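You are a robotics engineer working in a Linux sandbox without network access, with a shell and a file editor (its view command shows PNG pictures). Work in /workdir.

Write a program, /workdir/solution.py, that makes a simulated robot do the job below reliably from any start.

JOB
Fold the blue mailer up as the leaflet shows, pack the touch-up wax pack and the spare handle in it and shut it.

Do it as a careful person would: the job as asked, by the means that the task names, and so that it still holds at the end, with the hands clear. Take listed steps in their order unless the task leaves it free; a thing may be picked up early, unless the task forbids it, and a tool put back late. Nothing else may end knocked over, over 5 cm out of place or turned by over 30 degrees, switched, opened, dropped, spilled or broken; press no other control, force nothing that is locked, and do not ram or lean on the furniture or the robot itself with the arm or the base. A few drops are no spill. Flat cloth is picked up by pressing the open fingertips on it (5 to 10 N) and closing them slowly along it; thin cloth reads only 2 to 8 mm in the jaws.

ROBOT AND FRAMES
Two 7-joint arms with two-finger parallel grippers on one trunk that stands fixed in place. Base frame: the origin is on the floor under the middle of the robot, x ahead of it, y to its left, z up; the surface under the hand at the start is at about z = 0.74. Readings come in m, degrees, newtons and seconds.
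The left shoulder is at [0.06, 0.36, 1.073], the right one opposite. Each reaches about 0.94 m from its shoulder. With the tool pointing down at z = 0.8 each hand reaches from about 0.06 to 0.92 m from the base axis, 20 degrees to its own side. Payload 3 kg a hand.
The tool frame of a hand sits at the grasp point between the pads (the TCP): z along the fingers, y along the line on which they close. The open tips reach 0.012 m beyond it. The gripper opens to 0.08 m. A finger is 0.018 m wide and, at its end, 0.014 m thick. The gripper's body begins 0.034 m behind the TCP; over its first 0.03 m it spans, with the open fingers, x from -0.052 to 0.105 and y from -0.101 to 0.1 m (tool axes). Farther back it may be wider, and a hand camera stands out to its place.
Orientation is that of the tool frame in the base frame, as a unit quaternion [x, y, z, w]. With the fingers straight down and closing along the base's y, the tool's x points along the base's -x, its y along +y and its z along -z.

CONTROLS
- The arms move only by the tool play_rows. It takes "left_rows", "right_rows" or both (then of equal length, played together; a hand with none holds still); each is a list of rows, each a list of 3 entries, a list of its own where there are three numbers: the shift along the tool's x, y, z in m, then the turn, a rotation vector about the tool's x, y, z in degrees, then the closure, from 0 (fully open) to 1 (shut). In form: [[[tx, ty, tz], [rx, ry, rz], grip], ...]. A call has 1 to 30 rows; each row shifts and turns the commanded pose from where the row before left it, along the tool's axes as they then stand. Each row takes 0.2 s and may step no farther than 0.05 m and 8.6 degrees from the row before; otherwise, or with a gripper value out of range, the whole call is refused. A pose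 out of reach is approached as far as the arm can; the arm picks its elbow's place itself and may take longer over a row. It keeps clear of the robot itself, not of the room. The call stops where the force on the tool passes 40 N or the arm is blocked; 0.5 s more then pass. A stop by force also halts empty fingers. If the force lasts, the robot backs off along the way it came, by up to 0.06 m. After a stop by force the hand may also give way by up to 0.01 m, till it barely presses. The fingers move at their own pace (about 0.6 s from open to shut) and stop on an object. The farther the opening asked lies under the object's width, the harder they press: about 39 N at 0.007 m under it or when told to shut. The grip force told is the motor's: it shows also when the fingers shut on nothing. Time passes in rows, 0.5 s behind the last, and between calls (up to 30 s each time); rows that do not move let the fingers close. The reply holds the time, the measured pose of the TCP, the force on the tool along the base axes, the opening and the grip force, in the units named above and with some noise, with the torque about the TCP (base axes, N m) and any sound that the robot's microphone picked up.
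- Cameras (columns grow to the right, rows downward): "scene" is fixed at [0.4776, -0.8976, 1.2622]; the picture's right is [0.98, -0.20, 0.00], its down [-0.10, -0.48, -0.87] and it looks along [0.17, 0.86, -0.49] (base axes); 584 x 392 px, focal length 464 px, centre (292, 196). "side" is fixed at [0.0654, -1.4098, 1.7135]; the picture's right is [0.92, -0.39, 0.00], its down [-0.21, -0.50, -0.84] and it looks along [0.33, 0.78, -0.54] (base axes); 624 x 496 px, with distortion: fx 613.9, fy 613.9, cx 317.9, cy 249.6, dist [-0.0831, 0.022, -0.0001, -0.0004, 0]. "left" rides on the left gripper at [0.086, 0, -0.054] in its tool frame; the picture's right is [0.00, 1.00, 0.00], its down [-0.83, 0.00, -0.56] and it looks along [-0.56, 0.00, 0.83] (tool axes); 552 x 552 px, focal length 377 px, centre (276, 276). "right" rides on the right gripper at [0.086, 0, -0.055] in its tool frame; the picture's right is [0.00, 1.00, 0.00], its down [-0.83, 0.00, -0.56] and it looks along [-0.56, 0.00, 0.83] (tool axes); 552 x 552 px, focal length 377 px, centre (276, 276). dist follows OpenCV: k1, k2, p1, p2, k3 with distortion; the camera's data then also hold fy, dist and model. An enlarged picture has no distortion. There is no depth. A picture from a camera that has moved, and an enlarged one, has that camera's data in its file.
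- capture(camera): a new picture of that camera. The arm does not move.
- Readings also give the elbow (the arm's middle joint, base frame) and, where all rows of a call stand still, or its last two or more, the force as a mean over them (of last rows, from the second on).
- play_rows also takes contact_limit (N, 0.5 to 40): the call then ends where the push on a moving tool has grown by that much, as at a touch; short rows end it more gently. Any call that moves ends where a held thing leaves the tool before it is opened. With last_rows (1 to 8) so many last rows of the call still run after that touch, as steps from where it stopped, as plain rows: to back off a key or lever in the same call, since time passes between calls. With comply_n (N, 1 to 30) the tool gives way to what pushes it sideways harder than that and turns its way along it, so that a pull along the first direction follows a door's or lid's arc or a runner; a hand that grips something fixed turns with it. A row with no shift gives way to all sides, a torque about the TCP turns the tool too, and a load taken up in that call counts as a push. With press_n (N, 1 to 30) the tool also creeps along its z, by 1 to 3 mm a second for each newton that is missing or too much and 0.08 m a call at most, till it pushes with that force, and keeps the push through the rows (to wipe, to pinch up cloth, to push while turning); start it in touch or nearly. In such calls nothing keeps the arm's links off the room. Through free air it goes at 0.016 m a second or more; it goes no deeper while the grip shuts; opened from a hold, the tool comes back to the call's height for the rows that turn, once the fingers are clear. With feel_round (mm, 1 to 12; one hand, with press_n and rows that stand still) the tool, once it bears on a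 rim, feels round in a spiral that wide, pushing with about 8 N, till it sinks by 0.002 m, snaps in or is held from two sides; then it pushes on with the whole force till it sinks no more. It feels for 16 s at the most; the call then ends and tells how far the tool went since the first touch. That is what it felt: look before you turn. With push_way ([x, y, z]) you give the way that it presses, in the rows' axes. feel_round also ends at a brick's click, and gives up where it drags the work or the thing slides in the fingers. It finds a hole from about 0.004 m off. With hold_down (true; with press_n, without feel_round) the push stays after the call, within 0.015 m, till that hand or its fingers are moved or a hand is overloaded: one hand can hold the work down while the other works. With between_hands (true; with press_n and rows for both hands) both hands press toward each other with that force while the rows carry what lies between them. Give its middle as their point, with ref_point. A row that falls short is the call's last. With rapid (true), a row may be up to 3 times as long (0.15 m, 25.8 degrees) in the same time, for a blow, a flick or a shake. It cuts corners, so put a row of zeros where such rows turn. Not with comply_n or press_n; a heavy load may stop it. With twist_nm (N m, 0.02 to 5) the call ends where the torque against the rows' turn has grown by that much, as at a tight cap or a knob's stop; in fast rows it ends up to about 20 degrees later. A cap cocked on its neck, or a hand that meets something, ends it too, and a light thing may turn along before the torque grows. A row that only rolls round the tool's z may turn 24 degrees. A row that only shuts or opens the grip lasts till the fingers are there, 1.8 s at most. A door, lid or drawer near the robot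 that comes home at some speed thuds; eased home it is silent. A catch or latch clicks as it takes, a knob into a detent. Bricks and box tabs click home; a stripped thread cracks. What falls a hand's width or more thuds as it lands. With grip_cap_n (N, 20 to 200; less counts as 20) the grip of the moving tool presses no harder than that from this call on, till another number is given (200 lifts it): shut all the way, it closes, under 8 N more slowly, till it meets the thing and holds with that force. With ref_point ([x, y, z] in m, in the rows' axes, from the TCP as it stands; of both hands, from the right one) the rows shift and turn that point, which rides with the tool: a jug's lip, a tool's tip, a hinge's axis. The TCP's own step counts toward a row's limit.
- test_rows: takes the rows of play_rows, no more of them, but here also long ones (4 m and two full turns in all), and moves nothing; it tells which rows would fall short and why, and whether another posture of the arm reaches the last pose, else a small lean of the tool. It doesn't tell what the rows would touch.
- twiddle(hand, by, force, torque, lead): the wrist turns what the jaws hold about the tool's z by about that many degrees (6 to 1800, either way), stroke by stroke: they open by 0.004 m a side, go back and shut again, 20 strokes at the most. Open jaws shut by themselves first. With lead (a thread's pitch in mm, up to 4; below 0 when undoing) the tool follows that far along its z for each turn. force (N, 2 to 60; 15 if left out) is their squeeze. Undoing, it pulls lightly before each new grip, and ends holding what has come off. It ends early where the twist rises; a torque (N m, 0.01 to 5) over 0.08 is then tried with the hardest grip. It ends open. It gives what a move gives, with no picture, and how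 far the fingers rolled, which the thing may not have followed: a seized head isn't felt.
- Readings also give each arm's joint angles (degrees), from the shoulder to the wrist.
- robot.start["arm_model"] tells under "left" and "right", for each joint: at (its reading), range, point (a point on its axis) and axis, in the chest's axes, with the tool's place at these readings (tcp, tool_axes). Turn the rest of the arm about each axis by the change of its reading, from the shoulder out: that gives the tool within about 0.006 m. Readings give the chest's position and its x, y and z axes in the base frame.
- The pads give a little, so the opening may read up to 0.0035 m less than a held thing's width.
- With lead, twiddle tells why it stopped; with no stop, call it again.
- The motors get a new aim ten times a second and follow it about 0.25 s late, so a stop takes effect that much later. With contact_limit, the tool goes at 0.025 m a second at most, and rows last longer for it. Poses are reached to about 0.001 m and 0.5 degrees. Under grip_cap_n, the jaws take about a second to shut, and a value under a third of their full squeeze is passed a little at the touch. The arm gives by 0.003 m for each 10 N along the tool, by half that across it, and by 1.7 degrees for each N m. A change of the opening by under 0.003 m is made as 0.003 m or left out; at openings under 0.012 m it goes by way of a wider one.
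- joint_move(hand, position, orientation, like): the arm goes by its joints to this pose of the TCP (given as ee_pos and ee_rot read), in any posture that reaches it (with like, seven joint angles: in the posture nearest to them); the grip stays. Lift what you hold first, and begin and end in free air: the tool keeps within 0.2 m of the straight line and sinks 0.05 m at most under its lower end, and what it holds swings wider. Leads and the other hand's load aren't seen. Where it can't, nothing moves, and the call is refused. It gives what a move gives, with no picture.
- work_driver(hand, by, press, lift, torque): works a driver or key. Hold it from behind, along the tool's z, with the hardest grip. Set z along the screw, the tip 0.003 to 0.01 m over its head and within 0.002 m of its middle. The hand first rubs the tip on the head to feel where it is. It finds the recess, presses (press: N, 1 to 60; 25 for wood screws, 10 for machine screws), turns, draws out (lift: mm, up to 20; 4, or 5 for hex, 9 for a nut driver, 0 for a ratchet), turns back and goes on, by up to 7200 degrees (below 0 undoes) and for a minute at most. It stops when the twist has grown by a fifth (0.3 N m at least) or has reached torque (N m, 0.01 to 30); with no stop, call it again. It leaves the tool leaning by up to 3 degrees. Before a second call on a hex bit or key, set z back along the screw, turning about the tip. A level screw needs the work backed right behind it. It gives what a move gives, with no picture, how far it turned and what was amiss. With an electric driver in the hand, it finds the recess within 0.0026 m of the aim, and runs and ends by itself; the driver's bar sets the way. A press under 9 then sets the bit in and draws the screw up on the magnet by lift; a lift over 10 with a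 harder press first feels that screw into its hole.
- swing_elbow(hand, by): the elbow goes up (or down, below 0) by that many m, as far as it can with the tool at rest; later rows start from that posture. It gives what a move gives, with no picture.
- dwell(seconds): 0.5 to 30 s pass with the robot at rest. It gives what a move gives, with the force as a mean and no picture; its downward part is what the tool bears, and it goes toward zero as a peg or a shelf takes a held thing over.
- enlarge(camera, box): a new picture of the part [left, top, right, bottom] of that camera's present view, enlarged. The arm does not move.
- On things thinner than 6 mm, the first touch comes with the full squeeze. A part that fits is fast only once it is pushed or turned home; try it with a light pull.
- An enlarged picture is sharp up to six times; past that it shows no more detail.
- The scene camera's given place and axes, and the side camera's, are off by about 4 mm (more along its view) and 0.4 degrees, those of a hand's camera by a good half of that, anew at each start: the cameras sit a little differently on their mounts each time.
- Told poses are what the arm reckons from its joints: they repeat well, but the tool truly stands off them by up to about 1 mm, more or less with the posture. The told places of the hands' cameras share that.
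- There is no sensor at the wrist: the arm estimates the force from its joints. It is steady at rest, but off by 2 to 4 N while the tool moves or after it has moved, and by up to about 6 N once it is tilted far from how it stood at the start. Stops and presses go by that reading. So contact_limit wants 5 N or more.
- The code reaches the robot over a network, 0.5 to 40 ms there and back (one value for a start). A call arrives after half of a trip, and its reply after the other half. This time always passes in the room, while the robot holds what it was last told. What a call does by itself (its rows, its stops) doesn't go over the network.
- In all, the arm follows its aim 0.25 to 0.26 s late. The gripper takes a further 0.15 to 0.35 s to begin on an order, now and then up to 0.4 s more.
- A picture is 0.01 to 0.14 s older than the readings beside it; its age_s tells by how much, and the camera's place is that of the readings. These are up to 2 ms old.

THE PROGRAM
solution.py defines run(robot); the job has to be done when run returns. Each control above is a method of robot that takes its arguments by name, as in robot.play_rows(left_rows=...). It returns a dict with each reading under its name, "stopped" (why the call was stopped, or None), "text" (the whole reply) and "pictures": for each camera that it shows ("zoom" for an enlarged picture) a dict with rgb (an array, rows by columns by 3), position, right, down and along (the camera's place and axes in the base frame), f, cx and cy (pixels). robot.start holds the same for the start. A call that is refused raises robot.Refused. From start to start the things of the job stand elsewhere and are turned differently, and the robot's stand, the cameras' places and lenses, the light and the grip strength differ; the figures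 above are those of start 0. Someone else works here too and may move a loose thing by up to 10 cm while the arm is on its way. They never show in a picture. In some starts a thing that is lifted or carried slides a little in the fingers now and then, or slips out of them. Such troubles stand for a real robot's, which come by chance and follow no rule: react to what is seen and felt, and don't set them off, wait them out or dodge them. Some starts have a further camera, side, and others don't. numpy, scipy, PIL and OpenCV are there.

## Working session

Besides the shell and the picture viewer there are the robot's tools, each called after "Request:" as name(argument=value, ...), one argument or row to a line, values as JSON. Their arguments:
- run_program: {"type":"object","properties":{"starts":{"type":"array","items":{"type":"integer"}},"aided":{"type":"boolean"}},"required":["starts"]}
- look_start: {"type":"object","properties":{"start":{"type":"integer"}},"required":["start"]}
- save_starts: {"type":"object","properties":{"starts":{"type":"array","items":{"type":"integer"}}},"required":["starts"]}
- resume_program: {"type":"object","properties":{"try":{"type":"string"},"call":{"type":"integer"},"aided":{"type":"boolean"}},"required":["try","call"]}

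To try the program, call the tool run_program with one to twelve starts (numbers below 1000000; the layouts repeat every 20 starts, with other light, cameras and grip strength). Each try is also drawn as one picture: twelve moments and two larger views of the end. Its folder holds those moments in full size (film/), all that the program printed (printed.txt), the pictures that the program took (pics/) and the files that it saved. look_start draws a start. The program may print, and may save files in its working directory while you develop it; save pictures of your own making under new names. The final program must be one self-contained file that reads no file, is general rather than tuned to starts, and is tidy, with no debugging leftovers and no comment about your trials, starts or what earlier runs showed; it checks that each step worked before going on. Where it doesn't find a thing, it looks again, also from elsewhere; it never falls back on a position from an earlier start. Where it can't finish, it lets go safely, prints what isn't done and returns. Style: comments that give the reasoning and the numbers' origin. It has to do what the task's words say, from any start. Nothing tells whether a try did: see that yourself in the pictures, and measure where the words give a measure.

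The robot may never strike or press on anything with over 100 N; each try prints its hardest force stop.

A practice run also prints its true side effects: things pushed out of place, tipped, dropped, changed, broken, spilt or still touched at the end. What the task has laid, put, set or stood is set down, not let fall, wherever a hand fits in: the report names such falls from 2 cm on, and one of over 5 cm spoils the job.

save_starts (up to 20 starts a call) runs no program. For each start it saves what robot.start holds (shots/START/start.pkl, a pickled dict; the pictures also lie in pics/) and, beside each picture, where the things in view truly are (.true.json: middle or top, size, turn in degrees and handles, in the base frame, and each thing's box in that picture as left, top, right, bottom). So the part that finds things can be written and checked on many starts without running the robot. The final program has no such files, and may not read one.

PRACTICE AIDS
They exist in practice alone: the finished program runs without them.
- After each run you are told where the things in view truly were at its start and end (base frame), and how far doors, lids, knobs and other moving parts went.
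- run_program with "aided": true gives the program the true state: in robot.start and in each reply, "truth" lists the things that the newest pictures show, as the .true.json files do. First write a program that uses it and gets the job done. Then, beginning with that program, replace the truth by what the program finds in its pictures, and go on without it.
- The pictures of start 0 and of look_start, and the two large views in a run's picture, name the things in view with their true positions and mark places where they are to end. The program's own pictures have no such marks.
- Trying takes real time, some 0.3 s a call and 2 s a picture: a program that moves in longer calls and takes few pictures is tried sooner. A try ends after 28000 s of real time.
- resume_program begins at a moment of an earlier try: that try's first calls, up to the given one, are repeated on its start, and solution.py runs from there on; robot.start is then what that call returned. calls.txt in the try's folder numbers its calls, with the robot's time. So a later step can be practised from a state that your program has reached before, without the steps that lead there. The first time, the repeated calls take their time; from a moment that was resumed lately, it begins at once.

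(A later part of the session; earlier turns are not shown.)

```bash
cd /workdir && cat src/5_table.py src/6_poses.py
```

```text
# ------------------------------------------------------------------------------------------------------ table and items

CELL = 3.0                                                          # side of a cell of the maps of the table
MAP = np.stack(np.meshgrid(np.arange(330, 1050, CELL), np.arange(-750, 750, CELL), indexing='ij'), -1)


def cells(points):
    """(column, row) in the maps of points on the table."""
    return (np.asarray(points)[..., 1::-1] - MAP[0, 0, ::-1]) / CELL


def top_view(views, images, z):
    """The mean of one image for each view, laid on the level z over the table; nan where no view shows the cell.
    A washed-out view has a say only where there is no better one."""
    points = np.dstack([MAP, np.full(MAP.shape[:2], TABLE + z)])
    shown = [view.shows(view.project(points)) * (1 if view.washed_out else 10) for view in views]
    total = sum(sample(image, view.project(points)) * s for view, image, s in zip(views, images, shown))
    return np.where(sum(shown) > 0, total / np.maximum(sum(shown), 1), np.nan).astype(np.float32)


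def warm(view):
    """1 on wood and the handle. Under any cast, paper has only two thirds of the wood's ratio of red to blue."""
    red, blue = view.rgb[..., 0], view.rgb[..., 2]
    return ((red * view.wood[2] > 0.78 * blue * view.wood[0]) & (red > view.floor)).astype(np.float32)


def tints(view):
    """How much redder (log of red over green), greyer (blue over red) and brighter each pixel is than the wood near it.
    The first two are the same in light and shadow, and the comparison takes out the camera's cast."""
    log = np.log(view.rgb + 8)
    ratios = np.dstack([log[..., 0] - log[..., 1], log[..., 2] - log[..., 0], log[..., 1]])
    near = np.median(ratios[warm(view) > 0], axis=0)
    for _ in range(2):              # over 201 pixels, twice the width of the wax pack from close by
        wood = warm(view) * view.open * (abs(ratios - near) < (0.07, 0.13, 1)).all(2)
        total, share = cv2.blur(ratios * wood[..., None], (201, 201)), cv2.blur(wood, (201, 201))[..., None]
        near = (total + 0.02 * near) / (share + 0.02)
    red, grey, bright = np.moveaxis(ratios - near, 2, 0)
    if view.washed_out:             # the wood keeps its redness only in the shade, and is not far from white
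        shade = ratios[(warm(view) > 0) & (view.rgb[..., 0] < 250), 0]
        red = red - np.maximum(np.clip(np.percentile(np.append(shade, 0.2), 40), 0.15, 0.3) - near[..., 0], 0)
        grey = grey * 0.3 / np.clip(-near[..., 1], 0.05, 0.3)
    return red, grey, bright


def find_blank(views):
    """The flat blank, or None. The largest blue patch gives a first place, the search over all turns the rest."""
    blue = (top_view(views, [view.blue for view in views], 3) > 0.5).astype(np.uint8)
    _, _, stats, middles = cv2.connectedComponentsWithStats(blue)
    areas = stats[1:, cv2.CC_STAT_AREA] * CELL ** 2
    if areas.max(initial=0) < BLANK.area / 3:
        return None
    column, row = middles[1 + areas.argmax()]
    guess = Mailer(Frame(*MAP[int(row), int(column)], 0), {})
    return refine(best_place(guess, views, steps(-105, 105, 15), steps(0, 354, 6)), views, {})


def find_table(views):
    """x of the table's near edge, which runs across the robot's front, and the map of the bare or card-covered top."""
    wood = top_view(views, [warm(view) for view in views], 0)
    # Across the edge the floor turns into wood in every column at once; the legs and the card spoil only some columns.
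    band = wood[:, abs(MAP[0, :, 1]) < 450]
    rise = np.nan_to_num(band[4:] - band[:-4]).mean(1)
    rows = np.flatnonzero(MAP[2:-2, 0, 0] < 700)
    k = rows[rise[rows].argmax()]
    if rise[k] < 0.25:
        raise Trouble("the table's edge is not in view")
    near = slice(max(k - 4, 0), k + 5)
    edge = np.average(MAP[2:-2, 0, 0][near], weights=np.maximum(rise[near], 0) ** 2)
    card = top_view(views, [view.blue for view in views], 3)
    top = (wood + card > 0.6) & (MAP[..., 0] > edge)
    # Other tables stand beside it, across a gap: keep the longest run of columns that are top for most of their length.
    full = top[abs(MAP[:, 0, 0] - edge - 190) < 190].mean(0) > 0.6
    runs = np.cumsum(~full)
    return edge, top & (runs == np.bincount(runs).argmax())


def strap(line, thickness):
    """A bent strip as four-cornered pieces."""
    line = np.array(line, float)
    along = np.diff(line, axis=0)
    side = along[:, ::-1] * (-1, 1) / np.linalg.norm(along, axis=1, keepdims=True) * thickness / 2
    return [np.array([a - s, b - s, b + s, a + s]) for a, b, s in zip(line, line[1:], side)]


def laid(pieces, height):
    """Solids, each as its four lower and then its four upper corners."""
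    return np.array([[(x, y, z) for z in (0, height) for x, y in piece] for piece in pieces])


WAX, HANDLE = 'wax pack', 'handle'
BOW = strap(mirrored([(62.5, 14.3), (41.5, 14.3), (34, 1), (25, -6.7), (13, -12.2), (4, -14.2)]), 4.5)

# The ways in which an item can lie, x along its length: as it is found, and as it may land after a slip.
# The jaws close on `width` at y = grip. A fit counts from `overlap` on, which for a thin thing is less.
# way is the fingertips' (y, z) in the box. The fingers' flare lets the wax pack down no farther back than 10, so the
# handle is let down in front of it and pushes it back; that leaves 20 mm free along the front wall for the tuck flap.
Lie = namedtuple('Lie', 'item solids grip width overlap way')
LIES = [Lie(WAX, laid(strap([(-45, 0), (45, 0)], 36), 18), 0, 36, 0.8, [(10, 28)]),
        Lie(WAX, laid(strap([(-45, 0), (45, 0)], 18), 36), 0, 18, 0.8, [(12, 33)]),
        Lie(HANDLE, laid(BOW, 18), -14.2, 4.5, 0.62, [(-15, 25), (-8, 25), (2, 26.5)]),
        Lie(HANDLE, np.array([[(x, y, 16.5 - down) for x, down in piece for y in (-9, 9)] for piece in BOW]),
            0, 18, 0.62, [(-24, 40), (-2, 40), (-2, 30)])]
Place = namedtuple('Place', 'lie frame')


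def hang(lie):
    """How far the item hangs below the fingertips. They take its top 8 mm only, as they can't get far down the box."""
    return lie.solids[..., 2].max() - 8


def item_image(item, view, mailer):
    """From -1 to 1: how much each pixel has the item's colour. The wax pack is white and navy, the handle copper."""
    red, grey, bright = tints(view)
    image = np.clip((red - 0.075) / 0.05 if item == HANDLE else (grey - 0.15) / 0.08, -1, 1).astype(np.float32)
    if item == HANDLE:              # where its top mirrors the light, that is nearly white, with copper close by
        beside = cv2.dilate((cv2.blur(image, (3, 3)) > 0.5).astype(np.uint8), np.ones((21, 21), np.uint8)) > 0
        image[beside] = np.maximum(image, np.clip((bright - 0.25) / 0.08, -1, 1))[beside]
    card = np.zeros(image.shape, np.uint8)
    for i, name in enumerate(NAMES):
        outline = np.pad(PANELS[name].outline, ((0, 0), (0, 1)))
        cv2.fillPoly(card, [view.project(mailer.points([i] * len(outline), outline)).astype(np.int32)], 1)
    # The card is greyer than wood as well, and so is the blur along its edge.
    image[cv2.dilate(card * (view.blue > 0), np.ones((7, 7), np.uint8)) > 0] = -0.3
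    return image * view.open


def silhouette(solids, frame, view, corner, shape):
    """What this view would show of the solids, in a window of the picture that starts at corner."""
    image = np.zeros((2 * shape[0], 2 * shape[1]), np.uint8)
    for pixels in (view.project(frame.out(solids)) - corner) * 2 + 0.5:
        cv2.fillConvexPoly(image, cv2.convexHull(np.round(pixels * 8).astype(np.int32)), 255, shift=3)
    return cv2.resize(image, shape[::-1], interpolation=cv2.INTER_AREA) / 255


def fit_item(lie, guess, views, images):
    """Shift and turn the item till it covers its colour. Returns its frame and the overlap (0 to 1) of the two.
    Only its top has to show that colour: in the shade its sides take on the wood's."""
    windows = []
    for view, image in zip(views, images):
        pixels = view.project(guess.out(block((-85, 85), (-45, 45), (0, 36))))
        (left, top), (right, bottom) = np.clip([pixels.min(0), pixels.max(0)], 0, image.shape[::-1]).astype(int)
        if view.shows(view.project(guess.out(block((-45, 0, 45), (-25, 25), (9,))))).all():
            windows.append((view, vec(left, top), image[top:bottom, left:right]))
    windows = [window for window in windows if not window[0].washed_out] or windows
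    if not windows:
        return guess, 0

    def drawn(x):
        return [(silhouette(lie.solids, Frame(*x), view, corner, part.shape),
                 silhouette(lie.solids[:, 4:], Frame(*x), view, corner, part.shape), part)
                for view, corner, part in windows]

    def misfit(x):
        return -sum((np.where(part > 0, whole, 0.9 * top + 0.1 * whole) * part).sum() for whole, top, part in drawn(x))

    x = vec(*guess.c[:2], guess.yaw)
    x = minimize(misfit, x, method='Nelder-Mead',
                 options={'initial_simplex': x + np.vstack([np.zeros(3), 4 * np.eye(3)]), 'xatol': 0.2, 'fatol': 5}).x
    both = either = 0
    for whole, top, part in drawn(x):
        around = cv2.dilate(whole, np.ones((13, 13), np.uint8)) > 0.5
        both += ((whole > 0.5) & (part > 0)).sum()
        either += (((top > 0.5) & (part < 0)) | (around & (part > 0))).sum()
    return Frame(*x), both / max(either, 1)


def slide_footprint(lie, colour, area):
    """The frames in the part `area` of the map at which the item's footprint holds the most of its colour, and a ring
    around that the least: the best three that lie 100 apart, as there are other things of these colours in the room."""
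    yaws, scores = range(0, 360 if lie.grip else 180, 10), []
    for yaw in yaws:
        foot = np.zeros((61, 61), np.uint8)
        for corners in lie.solids @ rz(yaw)[1::-1].T / CELL + 30:
            cv2.fillConvexPoly(foot, cv2.convexHull(np.round(corners * 8).astype(np.int32)), 1, shift=3)
        ring = cv2.dilate(foot, np.ones((11, 11), np.uint8)) - cv2.dilate(foot, np.ones((5, 5), np.uint8))
        scores.append(cv2.filter2D(colour, -1, foot / foot.sum() - ring / ring.sum()))
    scores = np.array(scores) * area
    for _ in range(3):
        k, row, column = np.unravel_index(scores.argmax(), scores.shape)
        if scores[k, row, column] > 0.15:
            yield Frame(*MAP[row, column], yaws[k])
        scores *= np.linalg.norm(MAP - MAP[row, column], axis=2) > 100


def find_item(item, views, mailer, area):
    """The item's Place in the part `area` of the map, or None."""
    images = [item_image(item, view, mailer) for view in views]
    best, margin = None, 0
    for lie in (lie for lie in LIES if lie.item == item):
        colour = np.nan_to_num(top_view(views, images, 0.6 * lie.solids[:, 4:, 2].mean()), nan=-0.5)
        for guess in slide_footprint(lie, colour, area):
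            frame, overlap = fit_item(lie, guess, views, images)
            if overlap - lie.overlap > margin:
                best, margin = Place(lie, frame), overlap - lie.overlap
    return best


def in_box(item, view, M):
    """Whether a view from above shows the item in the open box, where nothing else is paler or redder than the card.
    The wax pack's white label is a patch of 62 x 36, the handle a strip of 140 x 4.5 at least and redder than wood."""
    cell = block(range(-80, 81), range(-48, 49), (21,)).reshape(161, 97, 3)
    red, _, blue = np.moveaxis(sample(view.rgb, view.project(M.out(cell))), 2, 0)
    wood = np.median(view.rgb[warm(view) > 0], axis=0)
    pale = red > np.maximum(0.7 * blue, 0.15 * wood[0])
    copper = pale & (red * wood[2] > 0.9 * blue * wood[0])
    if item == HANDLE:
        return copper.sum() > 120
    return (cv2.blur((pale & ~copper).astype(np.float32), (13, 13)) > 0.75).sum() > 200


# ----------------------------------------------------------------------------------------------------------- hand poses
# M is the mailer's frame and s the sign of x on the side that a hand works from. Once the box faces the robot,
# s = 1 is the right hand's side. Hands lean sideways wherever they can: a lean toward the shoulder straightens the
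# wrist. Radii, leans and openings are laid out on the panel outlines above and on the hand's size (fingertips 18 x 14,
# body 204 wide from 46 above them, camera 105 out), so that only a fingertip meets the card, and far from the crease.

HAND_AT = {1: 'right', -1: 'left'}


def outward(s):
    return 90 - 90 * s


def lookout(h, target, az, slant, distance):
    """The open hand with its camera at the bearing az from the target (mirrored for the right hand), looking down at it
    slant degrees off the vertical. The target is 27 degrees off the tool's z: mid-picture, clear of the fingers."""
    az *= SIDE[h]
    R = hand(az, slant - 27, az)
    eye = target + distance * vec(sin(slant) * cos(az), sin(slant) * sin(az), cos(slant))
    return Pose(eye - R @ vec(86, 0, -54), R, 80)


def touch(at, normal, R, half_width=14):
    """The TCP that puts the leading corner of the shut fingertips on the point `at` of a face with that normal."""
    lead = np.clip(-6 * normal @ R, -1, 1)
    return at + 1.5 * normal - R @ vec(9 * lead[0], half_width * lead[1], 12)


def in_frame(M, axes, origin, tcp, R, g):
    return M.pose(origin + axes @ tcp, axes @ R, g, (0, 0, 0))


# The cage: two shut hands stand in opposite inside corners of the flat blank, which then follows them exactly.
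CAGES = [((-s * 139.4, -55.3), back) for s in (1, -1) for back in ((s * 139.4, 55.3), (s * 77.3, 219.5))]


def cage_pose(M, corner, az, gap, z):
    half = vec(9, 14) if az % 180 == 0 else vec(14, 9)
    return M.pose((*(corner + np.sign(corner) * (half + gap)), z), hand(az), 0)


def plan_cage(start, goal):
    """Corners for the two hands and the farthest frame on the way to goal that they can take the blank to, or None.
    The hands must stay in reach, and within 52 degrees of side by side, or the arms get in each other's way."""
    for part in (1, 0.75, 0.5, 0.35, 0.2):
        options = []
        for left, right in CAGES + [pair[::-1] for pair in CAGES]:
            strain = 0
            for k in (0, 0.5, 1):
                l, r = start.toward(goal, part * k).out([(*left, 0), (*right, 0)])
                strain = max(strain, abs(wrap(bearing(l - r) - 90)) / 52,
                             (reach('left', l) - 600) / 160, (reach('right', r) - 600) / 160)
            options.append((strain, left, right))
        strain, left, right = min(options)
        if strain < 1:
            return {'left': left, 'right': right}, start.toward(goal, part)
    return None


def ramp(M, sy, x, angle, radius, lean):
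    """Shut fingertips on the outer face of the front (sy = -1) or back wall at that angle, radius from its crease."""
    R, normal = hand(-90 * sy, lean, 90 * sy), vec(0, sy * sin(angle), -cos(angle))
    at = vec(x, sy * (54 + radius * cos(angle)), 1.5 + radius * sin(angle)) + 1.5 * normal
    return M.pose(at, R, 0, (9 * np.clip(-8 * normal @ R[:, 0], -1, 1), 0, 12))


def wall_frame(sy, angle):
    """Axes and origin of the front or back wall; when it stands upright, the axes are the mailer's own."""
    return rx(sy * (angle - 90)), vec(0, sy * 54, 1.5)


def clamp_pose(mailer, x, lean, g=None, y=0, z=47):
    """The jaws astride the front wall, in line with it, so that shutting them doesn't tip the box."""
    out = outward(np.sign(x))
    R, t = folded(mailer.angles)['front']
    return in_frame(mailer.frame, R @ rx(90), R @ vec(0, -54, 0) + t, vec(x, y, z), hand(out, lean, out), g)


def clamp_lane(mailer, x, lean, z):
    """The open hand on its way to or from the clamp. Over an upright wall its body reaches to 6 from the back wall and
    would land on the edge of a lid that leans forward, so it keeps as far to the front as the open jaws allow."""
    upright = np.interp(mailer.angles['front'], (70, 85), (0, 1))
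    return clamp_pose(mailer, x, lean, 40 + 40 * upright, -28 * upright, z)


def front_ear_pose(M, s, wall, angle, z=41):
    """Upright fingers on the outer face of a front ear; the card bears on their flare, which is 16 wide there."""
    R = hand(-90, 6, outward(s))
    at = vec(s * 90, 0, z) + np.interp(angle, (0, 90), (22, 27)) * vec(s * cos(angle), sin(angle), 0)
    return in_frame(M, *wall_frame(-1, wall), touch(at, vec(s * sin(angle), -cos(angle), 0), R, 16), R, 0)


def back_ear_pose(M, s, wall, angle):
    """The rear finger of a part-open hand sweeps a back ear from the side, under the wing. With the jaws open
    the camera stays in front of the wing; they shut as the ear goes round, to fit between it and the front ear."""
    def by_angle(angles, values):
        return np.interp(angle, angles, values)

    out = outward(s)
    axes, origin = wall_frame(1, wall + by_angle((-10, 20, 70, 110), (0, 5, 5, 0)))
    g = by_angle((-40, 0, 70, 110), (78, 36, 36, 0))
    R = rx(4) @ hand(out + 180, by_angle((70, 120), (62, 58)), out)
    at = (vec(s * 90, 0, by_angle((60, 120), (44, 31))) + 1.5 * vec(s * sin(angle), cos(angle), 0)
          + by_angle((50, 110), (38, 27)) * vec(s * cos(angle), -sin(angle), 0))
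    corner = vec(9, np.sign(R[1, 1]) * (g / 2 + by_angle((80, 100), (0, 14))), 12)
    return in_frame(M, axes, origin, at - R @ corner, R, g)


def side_face(s, outer, rolled, along):
    """A point on the outer face of a side strip, `along` the inner wall, and the normal there.
    outer is the outer wall's angle and rolled that of the two creases of the wall's top together."""
    def way(a):
        return vec(s * cos(a), 0, sin(a))

    normal = way(outer + rolled - 90)
    return (vec(s * 93.2, 0, 1.5) + 61.2 * way(outer) + 6.7 * way(outer + rolled / 2) + along * way(outer + rolled)
            + 1.5 * normal), normal


def side_ramp(M, s, outer, along, lean):
    R = hand(outward(s) + 180, lean, outward(s))
    at, normal = side_face(s, outer, 0, along)
    return M.pose(at + vec(0, -8, 0), R, 0, (9 * np.clip(-8 * normal @ R[:, 0], -1, 1), 0, 12))


def side_roll(M, s, total, g=None, along=None):
    """The inner fingertip on the inner wall when that has turned by total: first the whole strip stands up, then the
    wall rolls over and down while the other fingertip backs the outer wall. Toward the end the hand leans inward, which
    lifts the inner fingertip: it then pushes the wall sideways instead of jamming the tabs on the floor."""
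    lean = np.interp(total, (90, 180, 240), (40, 28, -12))
    at, normal = side_face(s, min(total, 90), max(total - 90, 0),
                           along or np.interp(total, (30, 90, 180, 246), (48, 42, 38, 42)))
    across = vec(-s * cos(lean), 0, sin(lean))
    if g is None:
        backing = (95.2 + 20 * max(0, -sin(lean)) - s * at[0]) / cos(lean)
        g = np.interp(total, (40, 90, 150), (0, 44, 52)) if total < 180 else backing
    at = at - across * (g / 2 + 7 - 7 * np.clip(5 * normal @ across, -1, 1))
    return M.pose(at + vec(0, -4, 0), hand(-90, lean, outward(s)), g)


def pinch_pose(M, s, g, lean, z):
    """The jaws round both walls of a side, which are 9.7 thick together."""
    across = vec(-s * cos(lean), 0, sin(lean))
    return M.pose(vec(s * (95.2 - 20 * sin(lean)), -4, z) + across * max(g, 9.7) / 2, hand(-90, lean, outward(s)), g)


def lid_frame(back, lid):
    """Axes (x, outward, along the lid) and the origin on the lid's crease."""
    axes, origin = wall_frame(1, back)
    return axes @ rx(lid), origin + axes @ vec(0, 0, 61)


def wing_pose(M, s, back, lid, angle):
    """Shut fingers from the side on a wing's outer face. The push tilts back wall and lid forward by some 3 degrees."""
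    def by_angle(angles, values):
        return np.interp(angle, angles, values)

    R = rz(-s * by_angle((0, 60, 150), (5, 15, 8))) @ hand(outward(s) + 180, 68, outward(s))
    at = (vec(s * 82, 0, by_angle((60, 110), (40, 50)))
          + by_angle((60, 120), (33, 31)) * vec(s * cos(angle), -sin(angle), 0))
    frame = lid_frame(back + by_angle((0, 20, 70, 110), (0, 3, 3, -1)), lid + by_angle((0, 20, 70, 110), (1, 3, 3, -1)))
    return in_frame(M, *frame, touch(at, vec(s * sin(angle), cos(angle), 0), R), R, 0)


def tuck_pose(M, s, back, lid, height=42, g=None):
    """The jaws astride the tuck flap, which stands upright whatever the lid's angle."""
    axes, origin = lid_frame(back, lid)
    crease = origin + axes @ vec(s * 35, 0, 104.5)
    return M.pose(crease + vec(0, 0, height), hand(outward(s), 25, outward(s)), g, (0, 0, 0))


def wall_top_pose(M, s, z):
    """Both fingertips end-on on the outer edge of a side wall's top, leaning out so that lid and wing pass the hand."""
    return M.pose((s * 94.7, 4, z), hand(outward(s), 39, outward(s)), 66, (-3, 0, 12))


def on_lid(lid, short, off=1.5):
    """(y, z) of the point `short` before the lid's far crease and `off` outside its mid-plane, the box being square."""
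    return vec(55, 62.5) + (104.5 - short) * vec(-sin(lid), cos(lid)) + off * vec(cos(lid), sin(lid))


def lid_push_pose(M, s, lid, off=0):
    """Shut fingers from the side on the lid's outer face. A push on the tuck flap would only fold that."""
    R = hand(outward(s) + 180, 62, outward(s))
    return M.pose(touch(vec(s * 64, *on_lid(lid, 22, off)), vec(0, cos(lid), sin(lid)), R), R, 0, (0, 0, 0))


def astride_pose(M, s, rear, lean, g):
    """The rear fingertip's inner corner at rear = (y, z), the wrist leaning toward the front."""
    return M.pose((-s * 10, *(rear - g / 2 * vec(cos(lean), sin(lean)))), hand(outward(s), lean, -90), g)


def vee_pose(M, s, lid, tuck, short, along):
    """One fingertip on the lid and one on the tuck flap. Both creases spring against them, so both angles are set."""
    rear, a = on_lid(lid, short), lid + tuck
    across = rear - (on_lid(lid, 0, 0) + along * vec(-sin(a), cos(a)) + 1.5 * vec(cos(a), sin(a)))
    return astride_pose(M, s, rear, bearing(across), np.hypot(*across))


def grasp_pose(h, at, choices, g, most=30):
    """The jaws, g apart, round the point `at` with the camera at one of these azimuths: upright, or leaning as little
    as the reach asks, and rather along the thing than across it, which would tilt the pads. None if it is out of reach.
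    The hand leans by `most` at the most, and by 30 toward its camera, which then comes down to 15 over the table."""
    options = []
    for az in choices:
        turn = (SIDE[h] * az + 75) % 360 - 75
        for along in range(-most, 31, 5):
            for across in (-10, -5, 0, 5, 10):
                R = rz(az) @ ry(along) @ rx(across) @ hand(0)
                # An outstretched arm can't help the last joint out by swinging its elbow, so that has less range.
                if -45 - min(along, 0) / 2 < turn < 245 and reach(h, at - 190 * R[:, 2]) < 780:
                    options.append((abs(along) + 3 * abs(across) + abs(turn - 120) / 40, len(options), R))
    if not options:
        return None
    R = min(options)[2]
    lowest = at[2] - abs(R[2, :2]) @ (9, g / 2 + 14)            # a corner of a fingertip; it must stay off the table
    return Pose(at + vec(0, 0, max(0, TABLE + 1.5 - lowest)) - R @ vec(*TIP), R, g)


def middle_grasp(h, place, choices=(0, 180)):
    """The pose for lifting an item, or None. choices are the camera's azimuths in the item's frame."""
    lie, frame = place
    return grasp_pose(h, frame.out((0, lie.grip, hang(lie))), np.add(choices, frame.yaw), lie.width + 20)


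def box_grasp(h, place):
    """For the box the hand must be upright, so that the item hangs level, and the bow of a lying handle must point away
    from the robot once the camera is on the arm's side."""
    pose = middle_grasp(h, place, (90 - 90 * SIDE[h],) if place.lie.grip else (0, 180))
    return pose if pose and pose.R[2, 2] < -0.999 else None


def end_grasp(h, place):
    """The pose that reaches farthest, or None: a pinch of the item's near end, leaning by up to 45 degrees. If need be
    the hand stands askew, and then farther from the end, so that both pads meet the item and turn it as they shut."""
    lie, frame = place
    corners = lie.solids.reshape(-1, 3)
    x, y, _ = corners[corners[:, 0] > corners[:, 0].max() - 1].mean(0)
    for askew in (0, 15, 30, 45):
        ends = frame.out([(s * (x - 7 - lie.width * sin(askew) / cos(askew)), y, hang(lie)) for s in (1, -1)])
        pose = grasp_pose(h, min(ends, key=lambda p: reach(h, p)),
                          frame.yaw + vec(askew, -askew, 180 + askew, 180 - askew), lie.width + 44, 45)
        if pose:
            return pose
    return None
```

```bash
cd /workdir && sed -n 1,420p src/7_job.py
```

```text
# -------------------------------------------------------------------------------------------------------------- the job

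class Job:
    def __init__(self, robot):
        self.robot, self.arms = robot, Arms(robot)
        self.errors = {h: np.zeros(6) for h in SIDE}    # of the hand cameras
        self.washed_out = dict.fromkeys(SIDE)           # judged by their first pictures, which show mostly table
        self.mailer = self.edge = self.top = None
        self.places = {}                                # item: its Place on the table, None while that isn't known
        self.holder = None                              # the hand that holds the mailer
        self.clamped = None                             # (x, lean) of its hold, if that is on the front wall
        self.unsure = ()                                # creases that have been worked since the last look
        self.taken = None                               # the Place of the item last picked up, and the grasp
        self.near = -1                                  # sign of x on the blank's side toward the robot
        self.latched = set()                            # signs of the sides whose tabs are in their slots

    def locked(self, name):
        """Once a side wall's tabs are in, its three creases and the two ears inside it no longer move."""
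        return name[0] in ('outer', 'top', 'inner', 'front ear', 'back ear') and name[1] in self.latched

    # ---------------------------------------------------------------------------------------------------------- looking

    def travel(self, h, pose):
        """Up to a height that clears the upright lid (225) and over to a pose, through free air."""
        arms = self.arms
        height = max(pose.p[2], TABLE + 265)
        if arms.error(h, pose)[0] < 40 and pose.p[2] == height:
            return arms.approach(h, pose)
        arms.lift_elbow(h)
        arms.approach(h, arms.raised(h, 265), pose._replace(p=vec(*pose.p[:2], height)), pose)

    def shoot(self, h):
        self.arms.wait(0.5)         # a picture is up to 0.14 s older than its readings, so let the arm come to rest
        reply = self.arms.note(self.robot.capture(camera=h))
        view = View(h, {**self.arms.reading, **reply}, self.errors[h], self.washed_out[h])
        self.washed_out[h] = view.washed_out
        return view

    def views_from(self, poses):
        for h, pose in poses.items():
            if max(self.arms.error(h, pose)) > 8:
                self.travel(h, pose)
                self.arms.unwind(h)
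        return [self.shoot(h) for h in poses]

    def lookouts(self, az=105, slant=42):
        flat = self.mailer.angles.get('back', 0) < 45
        target = self.mailer.frame.out((0, 50, 0) if flat else (0, 20, 50))
        return {h: lookout(h, target, az, slant, 500 if flat else 400) for h in SIDE if h != self.holder}

    def track(self, views, creases, search):
        """Fit the mailer from where it last was; the creases named may stand at any angle."""
        fits = []
        # While the back wall is only just begun, the lid can outweigh the rest: it lies down and tips the base up.
        back = self.mailer.angles.get('back', 0)
        for tip in (0, back) if 5 < back < 50 else (0,):
            mailer = self.mailer.bent({'base': tip})
            if search:
                mailer = best_place(mailer, views, steps(-130, 130, 13), steps(-42, 42, 6))
            spread = {name: 4 for name, angle in mailer.angles.items() if angle and not self.locked(name)}
            mailer = refine(mailer, views, {**spread, **dict.fromkeys(creases, 15)}, spans=(20, 12, 8, 5))
            for name in creases:
                mailer = best_angle(mailer, views, name, steps(-90, 93, 3) if name == 'lid' else steps(-30, 126, 3),
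                                    self.mailer.angles.get(name, 0))
            fits.append(refine(mailer, views, {**spread, **dict.fromkeys(creases, 4)}, spans=(8, 5, 4, 3)))
        return max(fits, key=lambda mailer: agreement(mailer, views))

    def look(self, *creases, thorough=False):
        """Measure the mailer with the hands that are free; if it isn't where it was, search wider and from elsewhere.
        thorough: from all three bearings together."""
        views = []
        for az, slant in ((105, 42), (140, 35), (80, 30)):
            views = (views if thorough else []) + self.views_from(self.lookouts(az, slant))
            for search in (False, True) if az == 80 or not thorough else ():
                mailer = self.track(views, (*self.unsure, *creases), search)
                if agreement(mailer, views) > 0.62:
                    self.mailer, self.unsure = mailer, ()
                    return mailer.frame
        raise Trouble('the mailer does not look as it should')

    def confirm(self, h):
        """With h about to take hold, the other hand looks again: someone may have moved the mailer meanwhile."""
        self.holder, planned = h, self.mailer.frame
        if self.look().gap(planned) > 8:
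            raise Trouble('the mailer has been moved')
        return self.mailer.frame

    def table_views(self, x):
        """Each half of the table from 450 above, the cameras at x, which is about over its near edge."""
        return self.views_from({h: lookout(h, vec(x + 120, SIDE[h] * 340, TABLE), 180, 15, 466) for h in SIDE})

    def survey(self):
        """Find the blank, calibrate the cameras on it from bearings 120 degrees apart, and map the table."""
        for x in (500, 580):
            views = self.table_views(x)
            views += self.views_from({h: lookout(h, vec(x + 130, 0, TABLE), 105, 42, 560) for h in SIDE})
            self.mailer = find_blank(views)
            if self.mailer:
                break
        else:
            raise Trouble('the blank is not to be seen')
        # Aimed halfway between the blank and the middle of the arms' reach, both cameras can get there.
        target = (self.mailer.frame.out((0, 50, 0)) + vec(600, 0, TABLE)) / 2
        views += self.views_from({h: lookout(h, target, 60, 42, 420) for h in SIDE})
        self.mailer = refine(self.mailer, views, {}, self.errors, (12, 8, 5, 4, 3, 3))
        if min(agreement(self.mailer, [view]) for view in views[2:]) < 0.7:
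            raise Trouble('the pictures of the blank do not agree')
        self.edge, self.top = find_table(views)
        self.near = -1 if abs(self.mailer.frame.yaw) < 90 else 1
        self.spot_items(views, (WAX, HANDLE))

    def spot_items(self, views, items):
        area = (MAP[..., 0] > self.edge) & (cv2.blur(self.top.astype(np.float32), (41, 41)) > 0.45)
        for item in items:
            self.places[item] = find_item(item, views, self.mailer, area)

    def locate(self, item):
        """Where an item lies: where it was last seen, or else looked for over the whole table, from two places."""
        for x in (500, 580):
            if self.places[item] is None:
                self.spot_items(self.table_views(x) + self.views_from(self.lookouts()), [item])
        if self.places[item] is None:
            raise Trouble(f'the {item} is not to be seen')
        return self.places[item]

    # ----------------------------------------------------------------------------------------------------- trying again

    def back_out(self, h):
        """Jaws open, then back along the fingers and up, or by the first other way that is free."""
        arms = self.arms
        _, R, g = arms.aim[h]
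        if arms.width(h) > g + 1.5:
            arms.grip(h, arms.width(h) + 14, grip_cap_n=200)
        arms.lift_elbow(h)
        for way in (-R[:, 2], vec(0, 0, 1), vec(0, SIDE[h], 0.3)):
            with suppress(Trouble):
                arms.move(h, Pose(arms.aim[h].p + 70 * way, R, None), step=8)
                return arms.approach(h, arms.raised(h, 265))

    def let_go(self):
        """Put back what is being carried and get the hands out of whatever they are in, the holder last."""
        arms = self.arms
        if arms.carrying:
            with suppress(Trouble):
                self.put_back(arms.carrying)
        for h in sorted(SIDE, key=lambda h: h == self.holder):
            if arms.aim[h].p[2] < TABLE + 260 and h != arms.carrying:
                self.back_out(h)
        self.holder = self.clamped = None

    def attempt(self, what, step, *args):
        """Each step looks, works, looks again and raises Trouble if it hasn't got there; it then gets another go."""
        for _ in range(5):
            try:
                return step(*args)
            except (Trouble, self.robot.Refused) as trouble:
                print(f'{what}: {trouble}')
                with suppress(Trouble, self.robot.Refused):
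                    self.let_go()
        raise Trouble(what)

    def expect(self, angles):
        """Note how creases should stand after the work that follows; the next look measures them, whatever happens."""
        self.mailer, self.unsure = self.mailer.bent(angles), tuple(angles)

    def check(self, name, least):
        self.look()
        if self.mailer.angles[name] < least:
            self.look(name, thorough=True)
        if self.mailer.angles[name] < least:
            raise Trouble(f'it stands at {self.mailer.angles[name]:.0f} degrees only')

    # -------------------------------------------------------------------------------------------------------- the items

    def straddle(self, item, grasp_of):
        """Bring the open jaws round an item, in the pose grasp_of(hand, place); returns the hand."""
        arms = self.arms
        lie, frame = self.locate(item)
        h = nearer_hand(frame.c)
        self.places[item] = None
        gap = np.inf
        for _ in range(5):
            grasp = grasp_of(h, Place(lie, frame))
            if grasp is None:
                raise Trouble(f'the {item} is out of reach')
            hover = grasp._replace(p=grasp.p - 70 * grasp.R[:, 2], g=80)
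            self.travel(h, hover) if arms.error(h, hover)[0] > 60 else arms.approach(h, hover)
            if gap < 4:             # two looks in a row agree
                break
            view = self.shoot(h)
            if view.washed_out and item == HANDLE:      # from here only its bright top shows, and that is clipped
                break
            seen = find_item(item, [view], self.mailer, np.linalg.norm(MAP - frame.c[:2], axis=2) < 140)
            if seen is None:
                raise Trouble(f'the {item} is not where it was')
            if not seen.lie.grip and abs(wrap(seen.frame.yaw - frame.yaw)) > 90:       # its two ends look alike
                seen = Place(seen.lie, Frame(*seen.frame.c[:2], seen.frame.yaw + 180))
            gap = seen.frame.gap(frame) if seen.lie is lie else np.inf
            lie, frame = seen
        else:
            raise Trouble(f'the {item} does not lie still')
        arms.move(h, grasp._replace(p=grasp.p - 25 * grasp.R[:, 2]), step=12)
        arms.feel(h, grasp)
        self.taken = lie, frame, grasp._replace(g=None)
        return h

    def pick(self, item, grasp_of):
        """Take an item from the table; returns the hand."""
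        h = self.straddle(item, grasp_of)
        if not self.arms.nip(h, self.taken[0].width, grip_cap_n=25):       # the wax pack is a light carton
            raise Trouble(f'the jaws missed the {item}')
        self.arms.carrying = h
        return h

    def carry_item(self, h, *poses, **options):
        arms, lie = self.arms, self.taken[0]
        try:
            arms.move(h, *poses, **options)
        except Trouble:
            arms.wait(1)            # jaws that have lost their load need this long to shut
            raise
        finally:
            if arms.width(h) < lie.width / 2:
                arms.carrying = None
        if not arms.carrying:
            raise Trouble(f'the {lie.item} slipped out')

    def put_down(self, h, *poses):
        """Take the item the last of its way by feel, and let go of it wherever that ends."""
        arms = self.arms
        with suppress(Trouble):
            arms.feel(h, *poses)
        arms.carrying = None
        arms.grip(h, self.taken[0].width + 8, grip_cap_n=200)
        p, R, _ = arms.aim[h]
        arms.move(h, Pose(p - 45 * R[:, 2], R, None), step=10)

    def put_back(self, h):
        lie, frame, grasp = self.taken
        over_box = np.linalg.norm((self.arms.aim[h].p - self.mailer.frame.c)[:2]) < 250
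        now = self.arms.raised(h, 150 if over_box else hang(lie) + 35)
        self.carry_item(h, now, grasp._replace(p=vec(*grasp.p[:2], now.p[2])),
                        grasp._replace(p=grasp.p + vec(0, 0, 20)), step=15)
        self.put_down(h, grasp)
        self.places[lie.item] = Place(lie, frame)

    def clearance(self):
        """Map of how far each cell is from the room that the work needs: the strip in which the box is folded, with
        the low sweep of the leaning hands beside it, and the way of the flat blank to the table's edge."""
        x, y = MAP[..., 0] - self.edge, abs(MAP[..., 1])
        free = ~((y < 375) | ((x < 90) & (y < 470))).astype(bool)
        if not any(self.mailer.angles.values()):
            for part in steps(0, 1, 0.05):
                points = cells(self.mailer.frame.toward(self.station('edge'), part).out(BLANK.point))
                column, row = np.clip(points, 0, np.array(free.shape[::-1]) - 1).astype(int).T
                free[row, column] = False
        return cv2.distanceTransform(free.astype(np.uint8), cv2.DIST_L2, 3) * CELL

    def draw_nearer(self, item):
        """Slide an item that is too far out to lift 80 nearer; farther in, the wrist could not keep up the lean."""
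        arms = self.arms
        h = self.straddle(item, end_grasp)
        arms.grip(h, 0, grip_cap_n=25)
        p, R, _ = arms.aim[h]
        p = p + vec(*(shoulder(h) - p[:2]), 0) * 80 / reach(h, p)
        arms.move(h, Pose(p, R, None), step=8)
        arms.grip(h, self.taken[0].width + 44, grip_cap_n=200)
        arms.move(h, arms.raised(h, 100), step=20)

    def handy(self, item, grasp_of):
        """Whether an item can be taken in that way."""
        place = self.locate(item)
        return grasp_of(nearer_hand(place.frame.c), place) is not None

    def park(self, item):
        """Set an item aside, lengthwise to the robot, unless it is both handy for packing and out of the way."""
        for _ in range(2):
            if not self.handy(item, middle_grasp):
                self.draw_nearer(item)
        (lie, frame), clearance = self.locate(item), self.clearance()
        if self.handy(item, box_grasp) and sample(clearance, cells(frame.out(lie.solids))).min() > 12:
            return
        h, bare = nearer_hand(frame.c), self.top.copy()
        for other, place in self.places.items():
            if place is not None and other != item:
                bare &= np.linalg.norm(MAP - place.frame.c[:2], axis=2) > 100
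        bare |= (np.linalg.norm(MAP - frame.c[:2], axis=2) < 70) & (MAP[..., 0] > self.edge + 30)
        fits = cv2.erode((bare & (clearance > 15)).astype(np.uint8), np.ones((51, 15), np.uint8)) > 0
        fits &= (np.linalg.norm(MAP - shoulder(h), axis=2) < 730) & (MAP[..., 1] * SIDE[h] > 0)
        if not fits.any():
            raise Trouble(f'there is no room to set the {item} aside')
        # Nearest to where it lies, but rather inward than out toward the table's end.
        cost = np.linalg.norm(MAP - frame.c[:2], axis=2) + 2 * abs(MAP[..., 1])
        spot = MAP.reshape(-1, 2)[np.where(fits, cost, np.inf).argmin()]
        h = self.pick(item, middle_grasp)
        lie, frame, (p, R, _) = self.taken
        turn = wrap(2 * -frame.yaw) / 2
        if not -45 < SIDE[h] * (attitude(h, R)[0] + turn) < 245:
            turn -= 180 * np.sign(turn)
        goal = Frame(*spot, frame.yaw + turn)
        down = Pose(goal.c + rz(turn) @ (p - frame.c) + vec(0, 0, 1), rz(turn) @ R, None)
        # It travels 25 mm up: clear of the card and of the other item, and no harm is done if it slips.
        above = down._replace(p=down.p + vec(0, 0, 25))
        self.carry_item(h, Pose(p + vec(0, 0, 25), R, None), above, step=15)
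        self.put_down(h, down)
        self.places[item] = Place(lie, goal)

    # ------------------------------------------------------------------------------------------------ moving the mailer

    def station(self, name):
        """The three places of work. 'edge': the blank's long sides run along the table's edge, so that one end of the
        front wall and a corner of the tuck flap overhang it. 'inland': the near side strip is on the table far enough
        to be pressed on. 'square': the front wall faces the robot, and each hand has one side."""
        s = self.near
        if name == 'square':
            return Frame(np.clip(self.edge + 150, 600, 640), 0, -90)
        if name == 'edge':
            return Frame(self.edge + 35, s * 60, 90 + s * 87)
        # Inland the far strip's end gets as far as the leaflet may stand, so take a place where it lies on bare table.
        end = block(-s * steps(180, 231, CELL), steps(-57, 57, CELL), (0,))
        return max((Frame(self.edge + 203, s * y, 90 + s * 80) for y in (100, 70, 40, 10, -20)),
                   key=lambda M: round(sample(self.top.astype(np.float32), cells(M.out(end))).mean(), 2))

    def slide_blank(self, goal):
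        """One stretch of the flat blank's way."""
        arms, M = self.arms, self.mailer.frame
        plan = plan_cage(M, goal)
        if plan is None:
            return self.drag_blank(goal)
        corners, goal = plan
        middle = M.toward(goal, 0.5).yaw
        az = {h: min((0, 90, 180, 270), key=lambda a: abs(wrap(middle + a - SIDE[h] * 120))) for h in SIDE}

        def poses(frame, gap, z):
            return {h: cage_pose(frame, corners[h], az[h], gap, z) for h in SIDE}

        arms.move_together(poses(M, 8, 280))
        arms.move_together(poses(M, 8, 70))
        for h in SIDE:
            arms.settle(h)
        # Both cameras now see the blank from close by; it may have been moved while the hands were on their way.
        views = [self.shoot(h) for h in SIDE]
        seen = refine(self.mailer, views, {}, spans=(8, 5))
        if agreement(seen, views) < 0.35 or seen.frame.gap(M) > 8:
            raise Trouble('the mailer has been moved')
        arms.move_together(poses(M, 8, 20), step=15)
        # The tips glide 0.8 from the card's edges and nearly halfway up them: a tip that touches the table sticks.
        arms.move_together(poses(M, 8, 1.4), step=5, contact_limit=10)
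        arms.move_together(poses(M, 0.8, 1.4), step=3)
        count = int(np.ceil(max(abs(wrap(goal.yaw - M.yaw)) / 3, np.linalg.norm(goal.c - M.c) / 10)))
        way = [poses(M.toward(goal, k / count), 0.8, 1.4) for k in range(1, count + 1)]
        arms.play({h: [pose[h] for pose in way] for h in SIDE})
        self.mailer.frame = goal
        arms.move_together(poses(goal, 6, 1.4), step=3)
        arms.move_together(poses(goal, 6, 265))

    def drag_blank(self, goal):
        """Where no pair of corners is in reach, fingertips pressed lightly on the blank draw it nearer by friction.
        It follows them by about 0.6 of their way."""
        arms, M = self.arms, self.mailer.frame
        at = M.out((0, 45, 3))
        h = nearer_hand(at)
        pose = grasp_pose(h, at, [180], 0)
        if pose is None:
            raise Trouble('the blank is out of reach')
        way = (goal.c - M.c) * min(1, 90 / np.linalg.norm(goal.c - M.c))

        def pose_at(z):
            return pose._replace(p=touch(at + vec(0, 0, z - 1.5), vec(0, 0, 1), pose.R))

        self.travel(h, pose_at(25))
        arms.press(h, pose_at, 7)
        arms.move(h, arms.aim[h]._replace(p=arms.aim[h].p + way), step=5)
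        self.mailer.frame = Frame(*(M.c + 0.6 * way)[:2], M.yaw)
        arms.move(h, arms.raised(h, 100))

    def clamp(self, x, lean, upright=True):
        """Hold the box by its front wall at x; upright: stand the wall up at 88 degrees, as the side walls need it."""
        arms, h = self.arms, HAND_AT[np.sign(x)]
        self.travel(h, clamp_lane(self.mailer, x, lean, 110))
        planned = self.mailer           # measured by both cameras, and so better than what one of them sees now
        self.confirm(h)
        self.mailer = planned
        arms.move(h, clamp_lane(self.mailer, x, lean, 85))
        arms.feel(h, clamp_lane(self.mailer, x, lean, 47), clamp_pose(self.mailer, x, lean))
        self.clamped = x, lean
        if not arms.nip(h, 3):
            raise Trouble('the jaws missed the front wall')
        if upright:
            self.mailer = self.mailer.bent({'front': 88})
            arms.move(h, clamp_pose(self.mailer, x, lean), turn=4)

    def release(self):
        arms, h = self.arms, self.holder
        if self.clamped:
            lane = [clamp_lane(self.mailer, *self.clamped, z) for z in (47, 150)]
            arms.grip(h, lane[0].g)
            arms.move(h, *lane, step=20)
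        elif h:
            arms.move(h, arms.raised(h, 150), step=20)
        self.holder = self.clamped = None

    def hold_wall(self, x, lean):
        """Make sure that the front wall is clamped at x, and measure the box as it is held."""
        if not self.clamped or self.clamped[0] != x:
            self.release()
            self.look('front')
            self.clamp(x, lean)
        return self.look()

    def bring(self, name):
        """Take the mailer to a station: caged while it is flat, and by the front wall once that stands."""
        goal = self.station(name)
        for _ in range(6):
            M = self.look()
            if M.gap(goal, 270) < 11:           # the tuck flap's corner is 270 out and has 14 to spare at the edge
                return M
            if self.mailer.angles.get('front', 0) < 45:
                self.slide_blank(goal)
                continue
```

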